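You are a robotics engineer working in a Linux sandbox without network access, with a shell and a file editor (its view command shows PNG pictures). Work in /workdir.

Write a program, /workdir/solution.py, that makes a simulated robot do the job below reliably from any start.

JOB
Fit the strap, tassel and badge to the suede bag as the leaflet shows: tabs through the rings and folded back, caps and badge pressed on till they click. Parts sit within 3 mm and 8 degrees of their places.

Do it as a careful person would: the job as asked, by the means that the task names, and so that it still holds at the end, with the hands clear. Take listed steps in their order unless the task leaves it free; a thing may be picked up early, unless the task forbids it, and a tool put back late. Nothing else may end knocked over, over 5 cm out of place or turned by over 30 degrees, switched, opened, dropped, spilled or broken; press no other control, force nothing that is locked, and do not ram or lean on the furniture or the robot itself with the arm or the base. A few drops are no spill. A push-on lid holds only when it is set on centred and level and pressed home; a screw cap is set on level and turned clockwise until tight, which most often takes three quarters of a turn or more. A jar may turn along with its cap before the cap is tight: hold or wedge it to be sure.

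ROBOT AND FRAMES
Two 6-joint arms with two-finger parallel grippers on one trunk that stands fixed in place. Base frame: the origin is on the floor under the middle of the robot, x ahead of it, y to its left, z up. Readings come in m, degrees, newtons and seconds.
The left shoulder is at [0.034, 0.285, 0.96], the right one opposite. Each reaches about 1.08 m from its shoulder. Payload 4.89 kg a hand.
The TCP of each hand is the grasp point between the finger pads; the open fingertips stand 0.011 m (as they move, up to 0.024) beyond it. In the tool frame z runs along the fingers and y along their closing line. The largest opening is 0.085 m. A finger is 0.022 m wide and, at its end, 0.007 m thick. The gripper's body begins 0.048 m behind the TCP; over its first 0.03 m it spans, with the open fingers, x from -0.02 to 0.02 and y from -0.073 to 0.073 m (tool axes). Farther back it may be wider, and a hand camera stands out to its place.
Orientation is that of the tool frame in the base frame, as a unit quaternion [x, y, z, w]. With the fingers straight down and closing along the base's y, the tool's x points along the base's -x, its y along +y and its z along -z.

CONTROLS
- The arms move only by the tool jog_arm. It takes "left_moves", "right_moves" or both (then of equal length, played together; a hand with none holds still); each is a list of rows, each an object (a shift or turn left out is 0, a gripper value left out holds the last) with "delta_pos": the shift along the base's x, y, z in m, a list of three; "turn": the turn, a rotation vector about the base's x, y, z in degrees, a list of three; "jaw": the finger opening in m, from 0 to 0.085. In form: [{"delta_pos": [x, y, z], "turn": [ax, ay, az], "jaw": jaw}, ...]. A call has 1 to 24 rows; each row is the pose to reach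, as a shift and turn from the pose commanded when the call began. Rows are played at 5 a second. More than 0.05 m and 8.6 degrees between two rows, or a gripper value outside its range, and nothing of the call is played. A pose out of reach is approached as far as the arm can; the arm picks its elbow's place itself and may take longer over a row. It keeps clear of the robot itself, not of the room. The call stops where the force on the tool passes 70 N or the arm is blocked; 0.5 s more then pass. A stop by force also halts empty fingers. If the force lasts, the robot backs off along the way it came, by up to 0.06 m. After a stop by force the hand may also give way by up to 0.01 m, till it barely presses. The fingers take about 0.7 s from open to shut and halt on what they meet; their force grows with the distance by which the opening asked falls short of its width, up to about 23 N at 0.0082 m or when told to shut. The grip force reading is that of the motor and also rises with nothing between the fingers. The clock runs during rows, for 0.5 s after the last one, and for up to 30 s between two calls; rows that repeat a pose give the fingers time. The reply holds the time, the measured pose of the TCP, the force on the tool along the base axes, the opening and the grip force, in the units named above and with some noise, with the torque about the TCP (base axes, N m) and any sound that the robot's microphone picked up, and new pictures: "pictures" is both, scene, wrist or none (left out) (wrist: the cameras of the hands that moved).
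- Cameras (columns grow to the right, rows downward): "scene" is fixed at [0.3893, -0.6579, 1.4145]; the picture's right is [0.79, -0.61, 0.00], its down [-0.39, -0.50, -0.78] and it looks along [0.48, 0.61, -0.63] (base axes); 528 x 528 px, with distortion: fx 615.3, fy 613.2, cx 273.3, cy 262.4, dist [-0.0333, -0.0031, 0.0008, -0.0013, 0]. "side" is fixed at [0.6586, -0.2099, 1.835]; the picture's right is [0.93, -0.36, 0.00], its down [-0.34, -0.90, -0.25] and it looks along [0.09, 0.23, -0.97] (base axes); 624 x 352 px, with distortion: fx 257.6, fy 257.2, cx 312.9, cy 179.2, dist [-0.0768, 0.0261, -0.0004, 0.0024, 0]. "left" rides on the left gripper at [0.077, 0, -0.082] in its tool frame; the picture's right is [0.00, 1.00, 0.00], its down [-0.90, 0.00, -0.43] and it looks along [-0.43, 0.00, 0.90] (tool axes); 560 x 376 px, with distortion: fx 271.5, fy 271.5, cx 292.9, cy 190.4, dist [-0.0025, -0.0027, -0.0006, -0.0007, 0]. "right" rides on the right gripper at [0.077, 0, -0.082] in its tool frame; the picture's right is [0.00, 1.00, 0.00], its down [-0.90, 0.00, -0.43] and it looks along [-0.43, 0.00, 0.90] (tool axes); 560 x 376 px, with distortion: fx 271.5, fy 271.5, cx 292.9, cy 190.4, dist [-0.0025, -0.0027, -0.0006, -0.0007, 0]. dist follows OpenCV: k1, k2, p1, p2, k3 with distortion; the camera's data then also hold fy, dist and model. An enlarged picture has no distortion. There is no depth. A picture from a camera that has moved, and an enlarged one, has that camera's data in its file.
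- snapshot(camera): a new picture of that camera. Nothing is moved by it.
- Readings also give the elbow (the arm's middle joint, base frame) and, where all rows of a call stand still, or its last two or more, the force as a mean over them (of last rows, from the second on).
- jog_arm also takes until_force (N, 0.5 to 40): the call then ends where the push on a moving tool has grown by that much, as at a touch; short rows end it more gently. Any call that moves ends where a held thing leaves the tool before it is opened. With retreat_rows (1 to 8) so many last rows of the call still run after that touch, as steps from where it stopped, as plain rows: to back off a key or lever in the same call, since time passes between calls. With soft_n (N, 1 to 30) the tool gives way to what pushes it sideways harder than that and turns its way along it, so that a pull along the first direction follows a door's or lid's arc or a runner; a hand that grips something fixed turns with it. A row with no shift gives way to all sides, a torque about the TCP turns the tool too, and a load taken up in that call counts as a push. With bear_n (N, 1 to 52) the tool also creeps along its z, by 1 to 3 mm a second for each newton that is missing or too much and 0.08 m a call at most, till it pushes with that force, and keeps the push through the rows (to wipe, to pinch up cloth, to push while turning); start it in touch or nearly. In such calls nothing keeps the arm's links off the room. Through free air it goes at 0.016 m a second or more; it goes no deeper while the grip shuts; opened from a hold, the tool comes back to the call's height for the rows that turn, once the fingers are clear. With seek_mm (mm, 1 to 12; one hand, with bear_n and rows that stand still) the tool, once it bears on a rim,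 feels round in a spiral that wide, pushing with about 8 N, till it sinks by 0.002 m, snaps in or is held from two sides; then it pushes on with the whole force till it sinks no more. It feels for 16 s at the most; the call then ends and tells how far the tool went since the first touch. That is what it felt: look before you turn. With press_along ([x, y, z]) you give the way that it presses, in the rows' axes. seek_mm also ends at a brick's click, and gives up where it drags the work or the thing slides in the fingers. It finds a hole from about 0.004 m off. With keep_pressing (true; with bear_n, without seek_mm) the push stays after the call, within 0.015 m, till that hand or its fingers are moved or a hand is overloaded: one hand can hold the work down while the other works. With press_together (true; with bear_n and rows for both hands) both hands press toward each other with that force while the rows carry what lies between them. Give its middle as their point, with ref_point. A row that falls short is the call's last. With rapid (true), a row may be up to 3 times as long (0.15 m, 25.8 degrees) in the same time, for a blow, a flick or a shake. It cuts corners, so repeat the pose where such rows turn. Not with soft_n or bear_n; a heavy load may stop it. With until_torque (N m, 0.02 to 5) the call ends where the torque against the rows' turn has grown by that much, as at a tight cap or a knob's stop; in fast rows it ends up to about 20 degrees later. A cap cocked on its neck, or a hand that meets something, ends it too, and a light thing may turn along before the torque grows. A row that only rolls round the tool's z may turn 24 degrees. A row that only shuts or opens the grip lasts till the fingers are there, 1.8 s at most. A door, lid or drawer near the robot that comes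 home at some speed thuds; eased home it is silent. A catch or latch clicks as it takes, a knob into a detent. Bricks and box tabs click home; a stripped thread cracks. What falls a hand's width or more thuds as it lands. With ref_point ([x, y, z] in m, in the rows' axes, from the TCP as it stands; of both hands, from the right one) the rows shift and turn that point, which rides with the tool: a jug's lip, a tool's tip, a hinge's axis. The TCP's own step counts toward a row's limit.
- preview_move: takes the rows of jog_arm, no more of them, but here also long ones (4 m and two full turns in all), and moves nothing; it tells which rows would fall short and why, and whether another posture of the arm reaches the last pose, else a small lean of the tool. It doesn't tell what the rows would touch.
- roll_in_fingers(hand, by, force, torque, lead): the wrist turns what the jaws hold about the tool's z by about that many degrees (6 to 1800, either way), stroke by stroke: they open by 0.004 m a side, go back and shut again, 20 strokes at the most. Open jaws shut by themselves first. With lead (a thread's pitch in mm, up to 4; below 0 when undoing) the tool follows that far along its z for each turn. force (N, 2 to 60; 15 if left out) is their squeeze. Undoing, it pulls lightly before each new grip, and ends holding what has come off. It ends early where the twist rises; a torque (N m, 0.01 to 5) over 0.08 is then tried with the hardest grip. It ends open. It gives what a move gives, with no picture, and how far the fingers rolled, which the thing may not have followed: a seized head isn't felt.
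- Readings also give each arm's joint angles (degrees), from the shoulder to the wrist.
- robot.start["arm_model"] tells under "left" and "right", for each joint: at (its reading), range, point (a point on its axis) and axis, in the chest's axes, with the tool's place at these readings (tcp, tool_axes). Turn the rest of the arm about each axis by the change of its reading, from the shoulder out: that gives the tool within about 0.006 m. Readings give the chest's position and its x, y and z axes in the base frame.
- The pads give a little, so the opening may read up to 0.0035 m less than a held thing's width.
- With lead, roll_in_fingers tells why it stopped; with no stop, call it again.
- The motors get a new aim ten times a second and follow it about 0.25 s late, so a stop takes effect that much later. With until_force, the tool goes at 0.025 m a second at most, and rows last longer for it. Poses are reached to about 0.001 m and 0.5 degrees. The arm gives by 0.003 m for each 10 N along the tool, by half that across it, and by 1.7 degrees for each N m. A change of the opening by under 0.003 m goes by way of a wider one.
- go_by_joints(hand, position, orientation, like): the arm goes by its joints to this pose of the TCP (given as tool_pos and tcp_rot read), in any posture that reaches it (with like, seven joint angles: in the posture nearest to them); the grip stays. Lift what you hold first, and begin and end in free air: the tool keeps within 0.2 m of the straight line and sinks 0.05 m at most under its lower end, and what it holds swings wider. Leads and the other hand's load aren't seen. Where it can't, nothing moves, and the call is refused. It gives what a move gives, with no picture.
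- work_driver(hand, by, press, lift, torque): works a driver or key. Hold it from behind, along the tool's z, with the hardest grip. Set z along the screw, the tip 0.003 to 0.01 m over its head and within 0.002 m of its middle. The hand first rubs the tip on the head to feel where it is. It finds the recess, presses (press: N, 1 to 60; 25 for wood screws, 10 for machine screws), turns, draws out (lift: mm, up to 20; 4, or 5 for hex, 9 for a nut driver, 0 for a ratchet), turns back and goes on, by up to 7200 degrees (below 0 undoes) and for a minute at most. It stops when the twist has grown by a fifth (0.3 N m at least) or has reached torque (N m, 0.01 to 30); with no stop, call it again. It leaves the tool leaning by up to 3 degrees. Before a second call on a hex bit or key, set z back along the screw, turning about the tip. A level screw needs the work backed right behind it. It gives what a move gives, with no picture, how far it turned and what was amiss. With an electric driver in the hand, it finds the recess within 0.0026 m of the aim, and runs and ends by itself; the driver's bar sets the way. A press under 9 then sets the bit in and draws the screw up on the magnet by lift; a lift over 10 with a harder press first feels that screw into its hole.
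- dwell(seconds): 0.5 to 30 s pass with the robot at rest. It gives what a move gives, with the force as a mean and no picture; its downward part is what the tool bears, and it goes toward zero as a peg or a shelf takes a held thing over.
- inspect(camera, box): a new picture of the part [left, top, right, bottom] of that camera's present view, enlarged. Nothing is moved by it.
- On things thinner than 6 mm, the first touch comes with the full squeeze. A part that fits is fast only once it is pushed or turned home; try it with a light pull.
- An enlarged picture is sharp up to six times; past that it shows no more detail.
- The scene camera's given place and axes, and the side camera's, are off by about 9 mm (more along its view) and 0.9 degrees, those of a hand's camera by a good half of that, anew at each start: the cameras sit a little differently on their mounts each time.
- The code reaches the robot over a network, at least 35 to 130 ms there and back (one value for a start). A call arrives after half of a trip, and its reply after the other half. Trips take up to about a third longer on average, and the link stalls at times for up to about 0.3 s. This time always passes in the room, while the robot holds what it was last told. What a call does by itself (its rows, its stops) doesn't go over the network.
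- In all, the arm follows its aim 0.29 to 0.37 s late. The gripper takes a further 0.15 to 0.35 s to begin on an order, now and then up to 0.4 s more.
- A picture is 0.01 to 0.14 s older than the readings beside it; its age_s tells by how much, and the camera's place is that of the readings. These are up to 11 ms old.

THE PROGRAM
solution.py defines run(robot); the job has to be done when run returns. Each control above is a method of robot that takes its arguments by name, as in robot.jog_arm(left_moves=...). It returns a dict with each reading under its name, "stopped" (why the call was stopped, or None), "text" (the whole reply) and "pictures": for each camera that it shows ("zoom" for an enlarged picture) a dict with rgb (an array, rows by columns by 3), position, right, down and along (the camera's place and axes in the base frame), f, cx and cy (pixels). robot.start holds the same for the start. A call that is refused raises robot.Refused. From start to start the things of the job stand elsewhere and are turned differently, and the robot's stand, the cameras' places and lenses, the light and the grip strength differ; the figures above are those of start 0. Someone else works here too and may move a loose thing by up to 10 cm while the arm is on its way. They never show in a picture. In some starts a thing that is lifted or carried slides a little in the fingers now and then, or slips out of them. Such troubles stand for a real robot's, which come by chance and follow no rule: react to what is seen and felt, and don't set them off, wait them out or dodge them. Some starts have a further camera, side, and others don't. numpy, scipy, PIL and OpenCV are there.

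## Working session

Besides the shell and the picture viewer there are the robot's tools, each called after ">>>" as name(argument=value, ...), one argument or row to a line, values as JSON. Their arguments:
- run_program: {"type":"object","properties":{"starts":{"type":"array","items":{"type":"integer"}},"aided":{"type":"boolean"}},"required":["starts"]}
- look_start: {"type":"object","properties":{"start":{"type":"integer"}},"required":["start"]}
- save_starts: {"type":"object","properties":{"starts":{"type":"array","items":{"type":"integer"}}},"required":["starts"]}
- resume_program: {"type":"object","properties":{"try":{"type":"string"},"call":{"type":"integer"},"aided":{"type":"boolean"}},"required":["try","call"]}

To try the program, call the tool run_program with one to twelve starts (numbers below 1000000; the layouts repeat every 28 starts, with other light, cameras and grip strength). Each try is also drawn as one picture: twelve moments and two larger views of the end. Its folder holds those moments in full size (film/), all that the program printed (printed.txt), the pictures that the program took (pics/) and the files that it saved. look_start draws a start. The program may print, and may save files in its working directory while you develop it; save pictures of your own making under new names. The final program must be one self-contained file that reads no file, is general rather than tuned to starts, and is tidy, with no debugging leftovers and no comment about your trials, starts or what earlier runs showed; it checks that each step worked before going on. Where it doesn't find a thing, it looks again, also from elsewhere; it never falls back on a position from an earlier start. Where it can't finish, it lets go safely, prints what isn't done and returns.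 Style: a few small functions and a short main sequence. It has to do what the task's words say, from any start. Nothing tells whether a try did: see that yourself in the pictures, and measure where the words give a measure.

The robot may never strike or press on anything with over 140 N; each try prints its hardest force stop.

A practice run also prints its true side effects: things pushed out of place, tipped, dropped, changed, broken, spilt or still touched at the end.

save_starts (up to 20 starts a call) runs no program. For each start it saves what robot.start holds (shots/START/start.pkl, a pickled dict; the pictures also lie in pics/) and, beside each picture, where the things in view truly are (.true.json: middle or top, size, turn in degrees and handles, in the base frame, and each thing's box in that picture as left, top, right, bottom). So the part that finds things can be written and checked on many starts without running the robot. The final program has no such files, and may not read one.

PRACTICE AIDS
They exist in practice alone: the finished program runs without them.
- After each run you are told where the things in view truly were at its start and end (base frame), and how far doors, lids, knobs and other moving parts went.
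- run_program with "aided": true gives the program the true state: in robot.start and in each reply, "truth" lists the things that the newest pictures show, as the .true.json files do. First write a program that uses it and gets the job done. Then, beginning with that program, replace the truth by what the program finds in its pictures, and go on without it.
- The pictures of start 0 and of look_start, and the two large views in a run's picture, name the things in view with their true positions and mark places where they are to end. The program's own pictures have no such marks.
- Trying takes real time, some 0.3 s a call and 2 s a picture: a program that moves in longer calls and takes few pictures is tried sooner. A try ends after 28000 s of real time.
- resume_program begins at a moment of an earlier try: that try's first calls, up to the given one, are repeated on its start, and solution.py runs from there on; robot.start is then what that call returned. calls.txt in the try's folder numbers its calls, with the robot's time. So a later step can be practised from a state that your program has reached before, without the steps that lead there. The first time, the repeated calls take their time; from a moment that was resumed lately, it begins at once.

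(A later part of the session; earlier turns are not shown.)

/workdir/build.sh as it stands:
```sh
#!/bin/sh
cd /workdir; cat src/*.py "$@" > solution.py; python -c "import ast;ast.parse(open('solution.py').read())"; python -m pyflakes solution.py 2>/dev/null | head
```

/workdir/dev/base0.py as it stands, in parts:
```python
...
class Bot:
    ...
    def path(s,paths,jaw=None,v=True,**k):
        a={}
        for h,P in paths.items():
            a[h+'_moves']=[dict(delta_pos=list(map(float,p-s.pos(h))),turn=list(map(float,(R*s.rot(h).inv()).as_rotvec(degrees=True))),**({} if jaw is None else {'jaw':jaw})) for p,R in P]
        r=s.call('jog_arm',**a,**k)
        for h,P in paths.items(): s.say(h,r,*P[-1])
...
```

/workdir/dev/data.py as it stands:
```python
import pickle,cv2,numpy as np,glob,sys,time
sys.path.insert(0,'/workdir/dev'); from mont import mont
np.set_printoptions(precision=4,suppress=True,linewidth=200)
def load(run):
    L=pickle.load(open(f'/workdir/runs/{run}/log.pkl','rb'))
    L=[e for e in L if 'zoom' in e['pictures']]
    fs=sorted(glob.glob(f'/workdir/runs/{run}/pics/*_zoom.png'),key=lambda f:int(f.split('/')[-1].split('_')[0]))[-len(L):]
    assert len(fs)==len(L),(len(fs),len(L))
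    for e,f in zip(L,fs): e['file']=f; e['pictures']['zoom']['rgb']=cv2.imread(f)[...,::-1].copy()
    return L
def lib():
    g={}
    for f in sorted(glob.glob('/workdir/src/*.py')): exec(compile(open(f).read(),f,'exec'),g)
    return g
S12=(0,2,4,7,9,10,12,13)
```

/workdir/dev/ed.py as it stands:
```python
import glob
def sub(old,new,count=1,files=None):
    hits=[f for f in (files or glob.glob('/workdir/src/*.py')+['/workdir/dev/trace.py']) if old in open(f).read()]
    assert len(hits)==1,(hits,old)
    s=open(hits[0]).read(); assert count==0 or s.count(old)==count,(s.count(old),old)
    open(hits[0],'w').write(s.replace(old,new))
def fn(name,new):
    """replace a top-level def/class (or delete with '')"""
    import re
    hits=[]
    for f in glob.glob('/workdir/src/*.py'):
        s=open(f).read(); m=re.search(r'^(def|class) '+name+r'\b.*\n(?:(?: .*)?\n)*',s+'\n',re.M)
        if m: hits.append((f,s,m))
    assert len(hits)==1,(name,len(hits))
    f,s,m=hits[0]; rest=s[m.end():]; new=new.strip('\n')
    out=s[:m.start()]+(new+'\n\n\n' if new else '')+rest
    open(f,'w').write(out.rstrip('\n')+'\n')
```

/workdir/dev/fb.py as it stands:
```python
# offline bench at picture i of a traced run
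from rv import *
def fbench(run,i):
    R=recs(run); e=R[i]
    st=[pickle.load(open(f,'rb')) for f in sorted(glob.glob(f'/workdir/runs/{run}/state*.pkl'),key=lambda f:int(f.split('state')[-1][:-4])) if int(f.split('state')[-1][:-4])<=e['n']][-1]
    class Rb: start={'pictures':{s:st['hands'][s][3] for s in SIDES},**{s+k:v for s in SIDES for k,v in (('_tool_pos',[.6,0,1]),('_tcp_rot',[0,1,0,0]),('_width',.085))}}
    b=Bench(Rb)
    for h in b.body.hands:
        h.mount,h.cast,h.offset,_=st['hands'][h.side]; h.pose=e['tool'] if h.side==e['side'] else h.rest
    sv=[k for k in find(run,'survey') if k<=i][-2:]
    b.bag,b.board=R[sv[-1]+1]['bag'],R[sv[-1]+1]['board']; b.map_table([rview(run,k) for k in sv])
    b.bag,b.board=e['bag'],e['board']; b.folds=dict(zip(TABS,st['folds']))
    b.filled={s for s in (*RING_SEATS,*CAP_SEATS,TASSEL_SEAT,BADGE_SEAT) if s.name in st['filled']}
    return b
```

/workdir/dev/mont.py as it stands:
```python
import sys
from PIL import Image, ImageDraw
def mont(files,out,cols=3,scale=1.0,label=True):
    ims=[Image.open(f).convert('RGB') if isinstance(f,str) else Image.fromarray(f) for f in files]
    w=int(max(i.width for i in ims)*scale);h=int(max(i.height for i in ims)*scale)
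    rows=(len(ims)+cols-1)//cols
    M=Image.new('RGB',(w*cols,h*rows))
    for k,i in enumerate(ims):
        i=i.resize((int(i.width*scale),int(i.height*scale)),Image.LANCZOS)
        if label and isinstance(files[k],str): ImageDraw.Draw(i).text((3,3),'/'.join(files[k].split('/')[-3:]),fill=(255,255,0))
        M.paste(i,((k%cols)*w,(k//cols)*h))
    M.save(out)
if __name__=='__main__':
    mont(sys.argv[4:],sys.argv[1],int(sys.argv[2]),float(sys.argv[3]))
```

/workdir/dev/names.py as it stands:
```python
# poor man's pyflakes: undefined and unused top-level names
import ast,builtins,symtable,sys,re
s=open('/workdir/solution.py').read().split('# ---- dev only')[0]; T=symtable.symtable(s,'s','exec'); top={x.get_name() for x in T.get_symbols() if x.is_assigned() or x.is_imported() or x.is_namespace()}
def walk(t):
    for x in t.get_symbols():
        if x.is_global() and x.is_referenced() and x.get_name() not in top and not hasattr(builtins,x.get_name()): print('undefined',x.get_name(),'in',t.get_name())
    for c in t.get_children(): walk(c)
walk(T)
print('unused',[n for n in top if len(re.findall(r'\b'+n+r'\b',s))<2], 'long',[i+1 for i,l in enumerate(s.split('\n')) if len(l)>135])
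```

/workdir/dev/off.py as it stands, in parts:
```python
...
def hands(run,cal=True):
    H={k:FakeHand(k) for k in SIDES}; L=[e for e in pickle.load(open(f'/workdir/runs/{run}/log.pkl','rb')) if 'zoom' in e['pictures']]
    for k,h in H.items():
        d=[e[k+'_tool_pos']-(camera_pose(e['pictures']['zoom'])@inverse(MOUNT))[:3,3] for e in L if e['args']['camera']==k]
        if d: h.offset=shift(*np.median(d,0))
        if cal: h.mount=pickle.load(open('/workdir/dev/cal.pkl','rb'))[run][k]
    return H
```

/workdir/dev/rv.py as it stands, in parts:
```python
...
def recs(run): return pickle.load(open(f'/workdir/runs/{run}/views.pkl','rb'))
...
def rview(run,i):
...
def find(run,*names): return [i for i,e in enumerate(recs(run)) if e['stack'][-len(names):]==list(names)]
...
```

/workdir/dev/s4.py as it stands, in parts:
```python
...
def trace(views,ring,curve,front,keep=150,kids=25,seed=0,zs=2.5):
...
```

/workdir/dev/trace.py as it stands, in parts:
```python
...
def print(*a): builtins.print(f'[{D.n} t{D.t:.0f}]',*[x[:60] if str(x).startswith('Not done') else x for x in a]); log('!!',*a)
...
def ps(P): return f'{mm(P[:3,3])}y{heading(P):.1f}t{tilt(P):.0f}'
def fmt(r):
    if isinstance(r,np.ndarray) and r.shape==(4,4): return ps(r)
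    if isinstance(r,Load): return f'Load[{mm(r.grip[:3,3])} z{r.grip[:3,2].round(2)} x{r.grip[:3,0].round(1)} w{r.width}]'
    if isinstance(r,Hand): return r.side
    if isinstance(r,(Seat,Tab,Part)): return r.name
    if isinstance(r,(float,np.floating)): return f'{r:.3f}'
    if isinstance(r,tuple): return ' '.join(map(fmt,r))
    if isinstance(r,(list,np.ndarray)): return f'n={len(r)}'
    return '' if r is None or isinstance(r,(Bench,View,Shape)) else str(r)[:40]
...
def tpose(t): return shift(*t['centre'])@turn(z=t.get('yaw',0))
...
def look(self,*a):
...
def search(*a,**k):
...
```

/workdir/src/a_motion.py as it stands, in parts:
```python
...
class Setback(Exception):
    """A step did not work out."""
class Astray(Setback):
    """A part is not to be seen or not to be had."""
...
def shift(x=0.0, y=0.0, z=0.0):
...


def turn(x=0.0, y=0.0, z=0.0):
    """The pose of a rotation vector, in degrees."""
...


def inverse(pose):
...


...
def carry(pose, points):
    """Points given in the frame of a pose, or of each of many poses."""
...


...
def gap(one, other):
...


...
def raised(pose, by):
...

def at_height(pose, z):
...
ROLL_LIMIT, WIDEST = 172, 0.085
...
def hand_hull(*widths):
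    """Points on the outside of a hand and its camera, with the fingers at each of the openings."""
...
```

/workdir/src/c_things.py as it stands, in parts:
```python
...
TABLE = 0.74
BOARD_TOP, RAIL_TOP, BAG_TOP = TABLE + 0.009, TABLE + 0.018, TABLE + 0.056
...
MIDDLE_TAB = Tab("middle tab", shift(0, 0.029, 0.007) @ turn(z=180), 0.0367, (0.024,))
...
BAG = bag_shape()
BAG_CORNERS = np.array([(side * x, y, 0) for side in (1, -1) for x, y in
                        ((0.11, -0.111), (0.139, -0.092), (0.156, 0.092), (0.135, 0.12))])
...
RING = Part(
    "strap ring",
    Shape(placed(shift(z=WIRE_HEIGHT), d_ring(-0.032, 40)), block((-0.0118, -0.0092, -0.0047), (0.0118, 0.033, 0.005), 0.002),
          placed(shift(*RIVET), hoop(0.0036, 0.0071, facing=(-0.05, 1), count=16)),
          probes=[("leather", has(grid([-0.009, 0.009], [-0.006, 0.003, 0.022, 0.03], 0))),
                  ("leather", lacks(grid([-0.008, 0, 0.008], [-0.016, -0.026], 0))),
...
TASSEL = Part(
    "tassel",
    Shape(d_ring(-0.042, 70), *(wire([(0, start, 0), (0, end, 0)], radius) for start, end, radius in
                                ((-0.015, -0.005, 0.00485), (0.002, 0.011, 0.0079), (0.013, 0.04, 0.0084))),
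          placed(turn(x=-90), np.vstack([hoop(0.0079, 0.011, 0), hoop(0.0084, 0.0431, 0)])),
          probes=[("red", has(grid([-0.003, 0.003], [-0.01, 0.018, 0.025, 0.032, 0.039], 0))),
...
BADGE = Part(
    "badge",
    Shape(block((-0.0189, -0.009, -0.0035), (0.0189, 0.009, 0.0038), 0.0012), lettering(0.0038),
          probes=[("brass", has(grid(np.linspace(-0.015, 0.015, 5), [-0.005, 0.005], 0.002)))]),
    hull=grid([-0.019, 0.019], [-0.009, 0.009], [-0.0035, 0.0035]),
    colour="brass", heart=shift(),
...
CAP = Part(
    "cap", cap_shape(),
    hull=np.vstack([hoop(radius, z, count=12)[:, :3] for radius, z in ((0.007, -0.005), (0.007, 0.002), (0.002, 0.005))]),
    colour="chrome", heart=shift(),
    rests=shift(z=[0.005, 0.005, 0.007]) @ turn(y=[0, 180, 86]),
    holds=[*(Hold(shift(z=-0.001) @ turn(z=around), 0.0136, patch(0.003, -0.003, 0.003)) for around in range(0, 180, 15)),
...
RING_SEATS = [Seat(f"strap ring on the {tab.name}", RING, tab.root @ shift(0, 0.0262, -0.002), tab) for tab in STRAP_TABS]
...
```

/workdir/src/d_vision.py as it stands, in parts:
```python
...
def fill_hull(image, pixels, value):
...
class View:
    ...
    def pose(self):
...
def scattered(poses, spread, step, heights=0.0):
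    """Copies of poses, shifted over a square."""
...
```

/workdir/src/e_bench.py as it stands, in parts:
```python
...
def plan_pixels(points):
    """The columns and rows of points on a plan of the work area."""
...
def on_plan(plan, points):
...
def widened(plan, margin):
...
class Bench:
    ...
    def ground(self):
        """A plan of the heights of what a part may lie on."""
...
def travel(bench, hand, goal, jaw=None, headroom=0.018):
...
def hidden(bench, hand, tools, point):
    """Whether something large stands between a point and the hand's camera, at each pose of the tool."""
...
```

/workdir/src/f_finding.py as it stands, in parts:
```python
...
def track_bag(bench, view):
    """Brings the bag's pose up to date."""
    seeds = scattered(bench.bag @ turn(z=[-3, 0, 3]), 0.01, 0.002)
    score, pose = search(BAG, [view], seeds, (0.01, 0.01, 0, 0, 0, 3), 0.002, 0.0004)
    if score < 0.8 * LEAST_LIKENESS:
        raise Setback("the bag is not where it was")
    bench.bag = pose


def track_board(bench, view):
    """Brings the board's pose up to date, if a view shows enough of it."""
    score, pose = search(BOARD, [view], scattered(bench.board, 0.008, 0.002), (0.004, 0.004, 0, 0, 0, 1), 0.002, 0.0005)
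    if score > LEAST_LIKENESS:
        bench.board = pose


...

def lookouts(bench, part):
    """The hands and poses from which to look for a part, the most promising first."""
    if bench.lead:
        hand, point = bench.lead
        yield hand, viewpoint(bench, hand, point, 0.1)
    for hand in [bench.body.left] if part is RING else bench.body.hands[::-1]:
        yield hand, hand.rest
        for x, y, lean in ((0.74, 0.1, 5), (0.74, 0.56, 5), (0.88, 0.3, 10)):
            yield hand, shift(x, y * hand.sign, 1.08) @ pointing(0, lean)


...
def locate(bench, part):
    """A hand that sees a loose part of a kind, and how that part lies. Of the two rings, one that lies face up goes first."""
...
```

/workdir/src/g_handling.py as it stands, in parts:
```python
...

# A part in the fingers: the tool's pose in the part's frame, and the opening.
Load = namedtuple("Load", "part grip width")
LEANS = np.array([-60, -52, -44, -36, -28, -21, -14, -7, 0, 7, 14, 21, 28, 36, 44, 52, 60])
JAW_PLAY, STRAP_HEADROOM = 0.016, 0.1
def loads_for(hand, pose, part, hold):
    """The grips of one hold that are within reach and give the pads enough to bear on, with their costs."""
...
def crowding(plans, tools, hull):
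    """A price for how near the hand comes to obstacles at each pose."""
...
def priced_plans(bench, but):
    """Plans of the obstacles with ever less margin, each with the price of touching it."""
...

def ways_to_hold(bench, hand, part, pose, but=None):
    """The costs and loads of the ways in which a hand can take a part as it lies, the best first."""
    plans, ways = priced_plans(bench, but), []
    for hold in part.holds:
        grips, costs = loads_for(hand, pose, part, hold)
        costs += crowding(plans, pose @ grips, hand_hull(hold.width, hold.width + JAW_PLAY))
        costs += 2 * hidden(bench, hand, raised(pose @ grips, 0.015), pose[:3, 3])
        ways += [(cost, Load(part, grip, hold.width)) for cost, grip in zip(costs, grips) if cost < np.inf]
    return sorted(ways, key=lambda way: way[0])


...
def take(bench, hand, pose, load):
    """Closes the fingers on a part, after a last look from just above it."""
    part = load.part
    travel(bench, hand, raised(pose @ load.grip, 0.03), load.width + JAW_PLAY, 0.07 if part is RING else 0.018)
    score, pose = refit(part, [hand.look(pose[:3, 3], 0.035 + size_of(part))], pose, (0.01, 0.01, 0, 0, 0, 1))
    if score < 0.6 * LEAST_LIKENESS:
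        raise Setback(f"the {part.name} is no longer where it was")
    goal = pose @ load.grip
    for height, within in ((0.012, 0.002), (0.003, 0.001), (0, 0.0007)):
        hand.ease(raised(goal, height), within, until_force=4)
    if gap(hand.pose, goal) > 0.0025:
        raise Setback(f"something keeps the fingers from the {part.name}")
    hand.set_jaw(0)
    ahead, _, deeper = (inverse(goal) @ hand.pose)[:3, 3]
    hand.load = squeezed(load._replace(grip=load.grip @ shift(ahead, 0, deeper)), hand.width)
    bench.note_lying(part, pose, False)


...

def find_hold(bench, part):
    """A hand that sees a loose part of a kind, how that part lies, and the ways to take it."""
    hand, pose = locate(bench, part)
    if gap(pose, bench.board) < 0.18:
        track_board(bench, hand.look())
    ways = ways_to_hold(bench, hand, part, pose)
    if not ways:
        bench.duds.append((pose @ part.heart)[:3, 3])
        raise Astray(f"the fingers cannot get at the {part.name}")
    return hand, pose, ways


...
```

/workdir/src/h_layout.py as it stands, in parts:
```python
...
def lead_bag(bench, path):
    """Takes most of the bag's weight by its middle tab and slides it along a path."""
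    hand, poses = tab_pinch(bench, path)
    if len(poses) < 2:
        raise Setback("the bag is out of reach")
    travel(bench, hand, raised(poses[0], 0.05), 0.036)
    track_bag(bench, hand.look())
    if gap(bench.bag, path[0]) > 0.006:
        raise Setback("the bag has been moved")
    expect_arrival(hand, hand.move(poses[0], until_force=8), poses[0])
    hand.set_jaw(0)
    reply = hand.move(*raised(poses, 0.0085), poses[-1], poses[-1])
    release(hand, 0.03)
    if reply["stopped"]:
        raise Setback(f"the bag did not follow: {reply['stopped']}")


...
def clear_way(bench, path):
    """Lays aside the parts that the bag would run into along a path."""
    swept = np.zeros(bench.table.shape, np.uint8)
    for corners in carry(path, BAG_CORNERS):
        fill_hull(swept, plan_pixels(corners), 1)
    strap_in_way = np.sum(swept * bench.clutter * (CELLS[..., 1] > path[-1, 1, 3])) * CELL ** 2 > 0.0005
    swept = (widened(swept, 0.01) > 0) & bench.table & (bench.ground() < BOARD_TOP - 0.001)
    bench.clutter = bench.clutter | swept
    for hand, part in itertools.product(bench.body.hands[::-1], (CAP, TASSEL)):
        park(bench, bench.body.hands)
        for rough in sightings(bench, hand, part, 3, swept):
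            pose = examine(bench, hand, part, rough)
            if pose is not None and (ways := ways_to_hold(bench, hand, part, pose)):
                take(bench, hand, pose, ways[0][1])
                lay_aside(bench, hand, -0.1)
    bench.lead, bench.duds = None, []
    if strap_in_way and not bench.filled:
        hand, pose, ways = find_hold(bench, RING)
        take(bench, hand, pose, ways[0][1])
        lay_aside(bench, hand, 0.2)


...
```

```bash
cd /workdir/dev && cat off.py; grep -h "survey" ../runs/02[678]_start*/trace.txt | head -3; python - <<'EOF'
import glob,re,numpy as np
E=[]
for f in sorted(glob.glob('/workdir/runs/02[678]_start*/trace.txt')):
    L=[re.search(r'TRUE bag \(([^)]*)\)',l) for l in open(f) if ' survey ' in l]
    v=[np.array(m.group(1).split(),float) for m in L if m]
    print(f.split('/')[-2],[round(float(np.hypot(a[0],a[1]-5)),1) for a in v])
EOF
```

```text
# offline helpers
from data import *
globals().update(lib())
SIDES={'left':1,'right':-1}
class FakeHand:
    def __init__(s,side): s.side=side; s.offset=np.eye(4); s.mount=MOUNT.copy(); s.width=0.085; s.cast=np.zeros(2)
def mkview(e,hands):
    side=e['args']['camera']; h=hands[side]; h.width=e[side+'_width']; v=View(h,e['pictures']['zoom']); v.rgb=e['pictures']['zoom']['rgb']; v.e=e; return v
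def tpose(t): return shift(*t['centre'])@turn(z=t['yaw'])
def things(e,n): return [t for t in e['truth'] if n in t['name']]
def tbag(e): return at_height(tpose(things(e,'bag')[0])@shift(y=-0.005),0)
def draw(v,items,scale=1,edges=False,mask=True):
    im=cv2.resize(v.rgb,None,fx=scale,fy=scale,interpolation=cv2.INTER_CUBIC)
    if mask:
        m=cv2.resize(np.uint8(v.clear),None,fx=scale,fy=scale,interpolation=0); im[cv2.morphologyEx(m,cv2.MORPH_GRADIENT,np.ones((2,2)))>0]=(0,255,255)
    if edges:
        for p in v.places[:-1]: im[int((p[1]+.5)*scale),int((p[0]+.5)*scale)]=(255,255,0)
    for shape,pose in items:
        rim,shown,pl,wt,miss=v.match(shape,pose[None])
        for p,m in zip(v.pixels(rim[0][shown[0]]),miss[0][shown[0]]):
            cv2.circle(im,(int(((p[0]+.5)*scale-.5)*16),int(((p[1]+.5)*scale-.5)*16)),14,(0,255,0) if m<0.0003 else (255,0,255),-1,cv2.LINE_AA,4)
    return im
def ortho(v,F,x,y,z,res):
    X,Y=np.meshgrid(np.arange(x[0],x[1],res),np.arange(y[1],y[0],-res)); p=v.project(carry(F,np.dstack([X,Y,X*0+z]))).astype(np.float32)
    return cv2.remap(v.rgb,p[...,0],p[...,1],cv2.INTER_CUBIC)
def hands(run,cal=True):
    H={k:FakeHand(k) for k in SIDES}; L=[e for e in pickle.load(open(f'/workdir/runs/{run}/log.pkl','rb')) if 'zoom' in e['pictures']]
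    for k,h in H.items():
        d=[e[k+'_tool_pos']-(camera_pose(e['pictures']['zoom'])@inverse(MOUNT))[:3,3] for e in L if e['args']['camera']==k]
        if d: h.offset=shift(*np.median(d,0))
        if cal: h.mount=pickle.load(open('/workdir/dev/cal.pkl','rb'))[run][k]
    return H
3 t2  survey  (864.6 -111.7 796.0)y-95.3t0TRUE bag (-2.0 2.2 -21.0)y0t0
19 t39  survey  (862.2 -109.0 796.0)y-95.2t0TRUE bag (0.5 4.9 -21.0)y0t0
52 t67  survey  (861.6 -109.3 796.0)y-95.2t0TRUE bag (0.2 5.5 -21.0)y0t0
026_start20 [3.4, 0.5, 0.5, 1.1, 1.5]
026_start28 [2.9, 2.1, 2.1, 2.3]
026_start42 [2.2, 1.2, 0.9, 0.8, 2.4]
026_start60 [4.2, 1.0, 1.4, 1.7]
026_start63 [3.2, 0.5, 0.8, 0.6]
026_start66 [6.6, 1.9, 1.7, 0.4, 0.4, 0.3, 0.4, 2.8]
026_start67 [7.4, 1.5, 1.6, 1.6, 4.6]
026_start8 [2.4, 1.3, 0.8, 1.5, 1.8]
027_start43 [6.9, 2.9, 2.9, 2.4, 2.7]
027_start44 [0.5, 2.0, 2.2, 2.4]
027_start45 [0.9, 1.3, 1.3, 0.3]
027_start46 [6.6, 4.6, 4.6, 1.3, 1.1, 3.7, 1.2, 1.5, 1.5, 1.2]
027_start85 [4.9, 4.9, 1.3, 3.7]
027_start86 [4.4, 2.5, 2.5, 1.9, 3.0, 2.9]
027_start87 [5.9, 1.8, 1.4, 1.7]
027_start89 [5.5, 3.9, 3.9, 3.4, 3.0, 2.5, 3.5]
027_start90 [5.2, 2.4, 1.2, 0.7, 0.4, 0.8, 0.9]
027_start93 [3.2, 6.2, 5.8, 6.6, 2.1, 2.0, 2.0, 1.7, 1.4, 1.4, 1.7, 1.2, 1.2, 2.1, 1.1, 1.4, 1.3, 1.2]
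027_start96 [9.4, 1.9, 1.8, 3.1, 2.7, 2.7, 6.0]
027_start97 [6.4, 1.3, 1.2, 1.2, 1.3, 1.4, 1.3]
028_start46 [6.6, 3.2, 3.2, 1.2, 1.7, 1.6]
028_start47 [11.3, 3.7, 3.8, 4.6, 3.5, 7.5]
028_start48 [2.6, 1.7, 1.9, 1.6, 0.9, 2.1]
028_start64 [5.1, 4.3, 5.2, 2.4, 4.7, 4.7, 4.6]
028_start65 [3.4, 3.7, 3.9, 3.5, 3.3, 3.0, 2.8]
028_start69 [7.4, 0.4, 0.7, 1.7, 0.4]
028_start70 [2.5, 1.7, 1.1, 0.9, 0.2, 1.6]
028_start74 [6.1, 4.5, 4.4, 5.5, 4.3]
028_start90 [9.5, 0.2, 0.2, 0.6]
028_start93 [3.2, 4.3, 4.3, 1.2]
```

```bash
cd /workdir/dev && cat > sv.py <<'EOF'
from rv import *
from multiprocessing import Pool
def one(run):
    R=recs(run); sv=find(run,'survey'); out=[]
    pairs=[(a,a+1) for a in sv if a+1 in sv and R[a]['side']=='left' and R[a+1]['side']=='right']
    for n,(a,b) in enumerate([pairs[0],pairs[1],pairs[-1]]):
        if b+1>=len(R): continue
        got=R[b+1]['bag']; T=[t for k in (a,b) for t in R[k]['truth'] if 'bag' in t['name']]
        if not T: continue
        true=at_height(tpose(T[-1])@shift(y=-0.005),BAG_TOP)
        V=[rview(run,a),rview(run,b)]
        fits=[search(BAG,[v],scattered(got,0.012,0.004),(0.02,0.02,0.005,0.5,0.5,10),0.006,0.001) for v in V]
        flat=[search(BAG,[v],scattered(got,0.012,0.004),(0.02,0.02,0,0,0,10),0.006,0.001) for v in V]
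        ray=[]
        for v,(s,p) in zip(V,fits):
            e=v.pose[:3,3]; ray.append(e+(p[:3,3]-e)*(BAG_TOP-e[2])/(p[2,3]-e[2]))
        k=int(np.argmax([f[0] for f in fits]))
        er=lambda p: 1000*np.linalg.norm((p-true[:3,3])[:2])
        out.append((min(n,1),er(got[:3,3]),er(ray[k]),er(flat[k][1][:3,3]),er(np.mean(ray,0)),er(np.mean([f[1][:3,3] for f in fits],0)),er(np.mean([f[1][:3,3] for f in flat],0)),min(f[0] for f in fits),min(f[0] for f in flat)))
    return out
runs=[f.split('/')[-1] for f in sorted(glob.glob('/workdir/runs/02[678]_start*'))]
with Pool(8) as P: A=np.array([r for o in P.map(one,runs) for r in o])
print('now ray flat meanray meanfree meanflat')
for k in (0,1):
    B=A[A[:,0]==k][:,1:]; print(len(B),'mean',B.mean(0).round(2),'max',B.max(0).round(1),'min',B.min(0).round(2)[-2:])
EOF
nproc; OMP_NUM_THREADS=1 python sv.py
```

```text
2
now ray flat meanray meanfree meanflat
30 mean [4.99 7.83 7.24 5.26 4.66 5.21 0.45 0.38] max [11.2 19.7 16.1 10.3  8.5 11.4  0.5  0.5] min [0.34 0.27]
60 mean [2.43 2.29 2.31 2.06 2.18 2.08 0.47 0.46] max [7.3 7.9 8.3 6.8 6.7 7.  0.6 0.6] min [0.35 0.34]
```

```bash
cd /workdir/dev && cat > e2.py <<'EOF'
from ed import *
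sub('''    if gap(bench.bag, path[0]) > 0.006:
        raise Setback("the bag has been moved")
''','''    poses = shift(*(bench.bag - path[0])[:3, 3]) @ poses
''')
sub("scattered(bench.bag @ turn(z=[-3, 0, 3]), 0.01, 0.002)","scattered(bench.bag @ turn(z=[-3, 0, 3]), 0.014, 0.002)")
sub("scattered(bench.board, 0.008, 0.002)","scattered(bench.board, 0.01, 0.002)")
sub('''# A part in the fingers: the tool's pose in the part's frame, and the opening.
Load = namedtuple("Load", "part grip width")
''','''# A part in the fingers: the tool's pose in the part's frame, the opening, and the degrees by which the closing pads turn it.
Load = namedtuple("Load", "part grip width slant", defaults=[0])
''')
fn('ways_to_hold','''
def slanted(part, pose, slant):
    """The pose of a part once the pads have turned it on the spot, and the play that the jaws need for that."""
    middle = shift(*(pose @ part.holds[0].frame)[:3, 3])
    return middle @ turn(z=slant) @ inverse(middle) @ pose, JAW_PLAY + 0.0007 * abs(slant)


def ways_to_hold(bench, hand, part, pose, but=None, slants=(0,)):
    """The costs and loads of the ways in which a hand can take a part as it lies, the best first."""
    plans, ways = priced_plans(bench, but), []
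    for hold, slant in itertools.product(part.holds, slants):
        turned, play = slanted(part, pose, slant)
        grips, costs = loads_for(hand, turned, part, hold)
        costs += crowding(plans, turned @ grips, hand_hull(hold.width, hold.width + play))
        costs += 2 * hidden(bench, hand, raised(turned @ grips, 0.015), pose[:3, 3])
        ways += [(cost, Load(part, grip, hold.width, slant)) for cost, grip in zip(costs, grips) if cost < np.inf]
    return sorted(ways, key=lambda way: way[0])
''')
sub('''    travel(bench, hand, raised(pose @ load.grip, 0.03), load.width + JAW_PLAY, 0.07 if part is RING else 0.018)
''','''    turned, play = slanted(part, pose, load.slant)
    travel(bench, hand, raised(turned @ load.grip, 0.03), min(load.width + play, WIDEST), 0.07 if part is RING else 0.018)
''')
sub('''    goal = pose @ load.grip
    for height, within in''','''    goal = slanted(part, pose, load.slant)[0] @ load.grip
    for height, within in''')
fn('find_hold','''
def best_ways(bench, seer, part, pose):
    """The hand for a loose part and its ways to take it. The other hand or a slant come in where the seer has no good way."""
    options = [(2 * (hand is not seer) + 0.08 * slant, hand, {-slant, slant})
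               for hand in hands_for(bench, part) for slant in (0, 25, 45)]
    best = np.inf, seer, []
    for price, hand, slants in sorted(options, key=lambda option: option[0]):
        if price < best[0] and (ways := ways_to_hold(bench, hand, part, pose, slants=slants)):
            best = min(best, (price + ways[0][0], hand, ways), key=lambda choice: choice[0])
    return best[1:]


def find_hold(bench, part):
    """A hand that can take a loose part of a kind, how that part lies, and the ways to take it."""
    seer, pose = locate(bench, part)
    if gap(pose, bench.board) < 0.18:
        track_board(bench, seer.look())
    hand, ways = best_ways(bench, seer, part, pose)
    if not ways:
        bench.duds.append((pose @ part.heart)[:3, 3])
        raise Astray(f"the fingers cannot get at the {part.name}")
    return hand, pose, ways
''')
sub('''def lookouts(bench, part):''','''def hands_for(bench, part):
    return [bench.body.left] if part is RING else bench.body.hands[::-1]


def lookouts(bench, part):''')
sub("    for hand in [bench.body.left] if part is RING else bench.body.hands[::-1]:\n        yield","    for hand in hands_for(bench, part):\n        yield")
sub("w{r.width}]'","w{r.width} s{r.slant}]'")
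EOF
python e2.py && cd .. && ./build.sh && cd dev && python names.py && cat > reach.py <<'EOF'
from fb import *
b=fbench('028_start48',len(recs('028_start48'))-30); print(ps(b.bag),ps(b.board))
b.filled=set(RING_SEATS); b.tall[:]=TABLE
for part,seer,ys in ((CAP,b.body.right,(-0.3,-0.1,0.05,0.2)),(TASSEL,b.body.right,(-0.3,-0.1,0.05)),(BADGE,b.body.right,(-0.3,)),(RING,b.body.left,(0.25,))):
  for y in ys:
    o=[]
    for x in (0.93,0.97,1.01,1.05,1.09):
        s=''
        for yaw in ([0] if part is CAP else range(0,180,30)):
            p=shift(x,y,TABLE)@turn(z=yaw)@part.rests[0]
            h,w=best_ways(b,seer,part,p)
            s+='.' if not w else {0:'rl',25:'RL',45:'ŔĹ'}[abs(w[0][1].slant)][h.side=='left']
        o.append(s)
    print(part.name,y,*o,flush=True)
EOF
time python reach.py
```

```text
unused [] long []
(790.4 -73.6 796.0)y21.0t0 (853.2 -454.2 749.0)y-86.0t0
cap -0.3 r r r r r
cap -0.1 . . r r .
cap 0.05 l r l l .
cap 0.2 l l l l l
tassel -0.3 rrrrrr rrrrrr Rrrrrr RRrrrr ŔŔrrrR
tassel -0.1 ...... ...... .ŔRrrŔ Ŕ..Rrr ...Rr.
tassel 0.05 ...... LLllrĹ LlllL. ĹLll.. ......
badge -0.3 rrrrrr rrrrrr rrrrrr RRrrrr ŔŔRrrR
strap ring 0.25 llllll llllll LllllL LllllL .ĹllL.
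real	0m44.625s
user	0m44.709s
sys	0m0.108s
```

```bash
cd /workdir/dev && cat > reach.py <<'EOF'
from fb import *
b=fbench('028_start48',len(recs('028_start48'))-30)
b.filled=set(RING_SEATS); b.tall[:]=TABLE; b.folds[MIDDLE_TAB]=0
for bag in ((0.755,0.08,-10),(0.78,0.0,0)):
  b.bag=shift(*bag[:2],BAG_TOP)@turn(z=bag[2]); G=b.ground()
  print(bag)
  for y in np.arange(0.16,-0.2,-0.06):
    o=[]
    for part,xs in ((CAP,np.arange(0.9,1.1,0.015)),(TASSEL,(0.97,1.0,1.03))):
      for x in xs:
        s=''
        for yaw in ([0] if part is CAP else range(0,180,30)):
            p=shift(x,y,TABLE)@turn(z=yaw)@part.rests[0]
            if on_plan(G,carry(p,part.hull)).max()>0.76: s+='#'; continue
            h,w=best_ways(b,b.body.right,part,p)
            s+='.' if not w else {0:'rl',25:'RL',45:'ŔĹ'}[abs(w[0][1].slant)][h.side=='left']
        o.append(s if part is CAP else ' '+s)
    print(f'{y:5.2f}',''.join(o),flush=True)
EOF
time python reach.py; python - <<'EOF'
import glob,json,numpy as np
print(glob.glob('/workdir/shots/*'))
EOF
```

```text
(0.755, 0.08, -10)
 0.16 ##.lllllllllll llLllL LllllL LlllLL
 0.10 ##lllllllllll. ĹLllLĹ LllllĹ LlllLĹ
 0.04 #llllrrrrll... ĹLlrRr Ŕlllrr ĹlllrR
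-0.02 rrrrrrrrrrr... Rllrrr Rllrrr ŔLRrrr
-0.08 rrrrrrrrrrrr.. RRrrrr RŔrrrr ŔŔRrrr
-0.14 rrrrrrrrrrrrrR RRrrrr RRrrrr RŔrrrr
(0.78, 0.0, 0)
 0.16 llllllllllllll lllllL LllllL LlllLĹ
 0.10 ###.lllllllll. .LĹ##. LlLllĹ LlllL.
 0.04 ###..llllll... ..###. .LLlL. ĹllL..
-0.02 ###.rrrRrr.... ...#.. ..RrRr Ŕ..ŔRr
-0.08 ##.rrrrrrrrr.. .ŔRrŔR RŔRrrr Ŕ..rrr
-0.14 rrrrrrrrrrrrrR RRrrrr RRrrrr RŔrrrr
['/workdir/shots/3', '/workdir/shots/8', '/workdir/shots/5', '/workdir/shots/9', '/workdir/shots/2', '/workdir/shots/11', '/workdir/shots/13', '/workdir/shots/6', '/workdir/shots/7', '/workdir/shots/0', '/workdir/shots/10', '/workdir/shots/12', '/workdir/shots/4', '/workdir/shots/1']
real	2m9.678s
user	2m9.688s
sys	0m0.116s
```

```bash
cd /workdir/dev && cat > e3.py <<'EOF'
from ed import *
sub('''    """Lays aside the parts that the bag would run into along a path."""''','''    """Lays aside the parts that the bag would run into along a path, or would screen from the hands at its end."""''')
sub('''    swept = (widened(swept, 0.01) > 0)''','''    fill_hull(swept, plan_pixels(np.vstack(carry(shift(x=[0, 0.06]) @ path[-1], BAG_CORNERS))), 1)
    swept = (widened(swept, 0.01) > 0)''')
EOF
python e3.py && cd .. && ./build.sh dev/trace.py dev/x.py
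```

```text
(no output)
```

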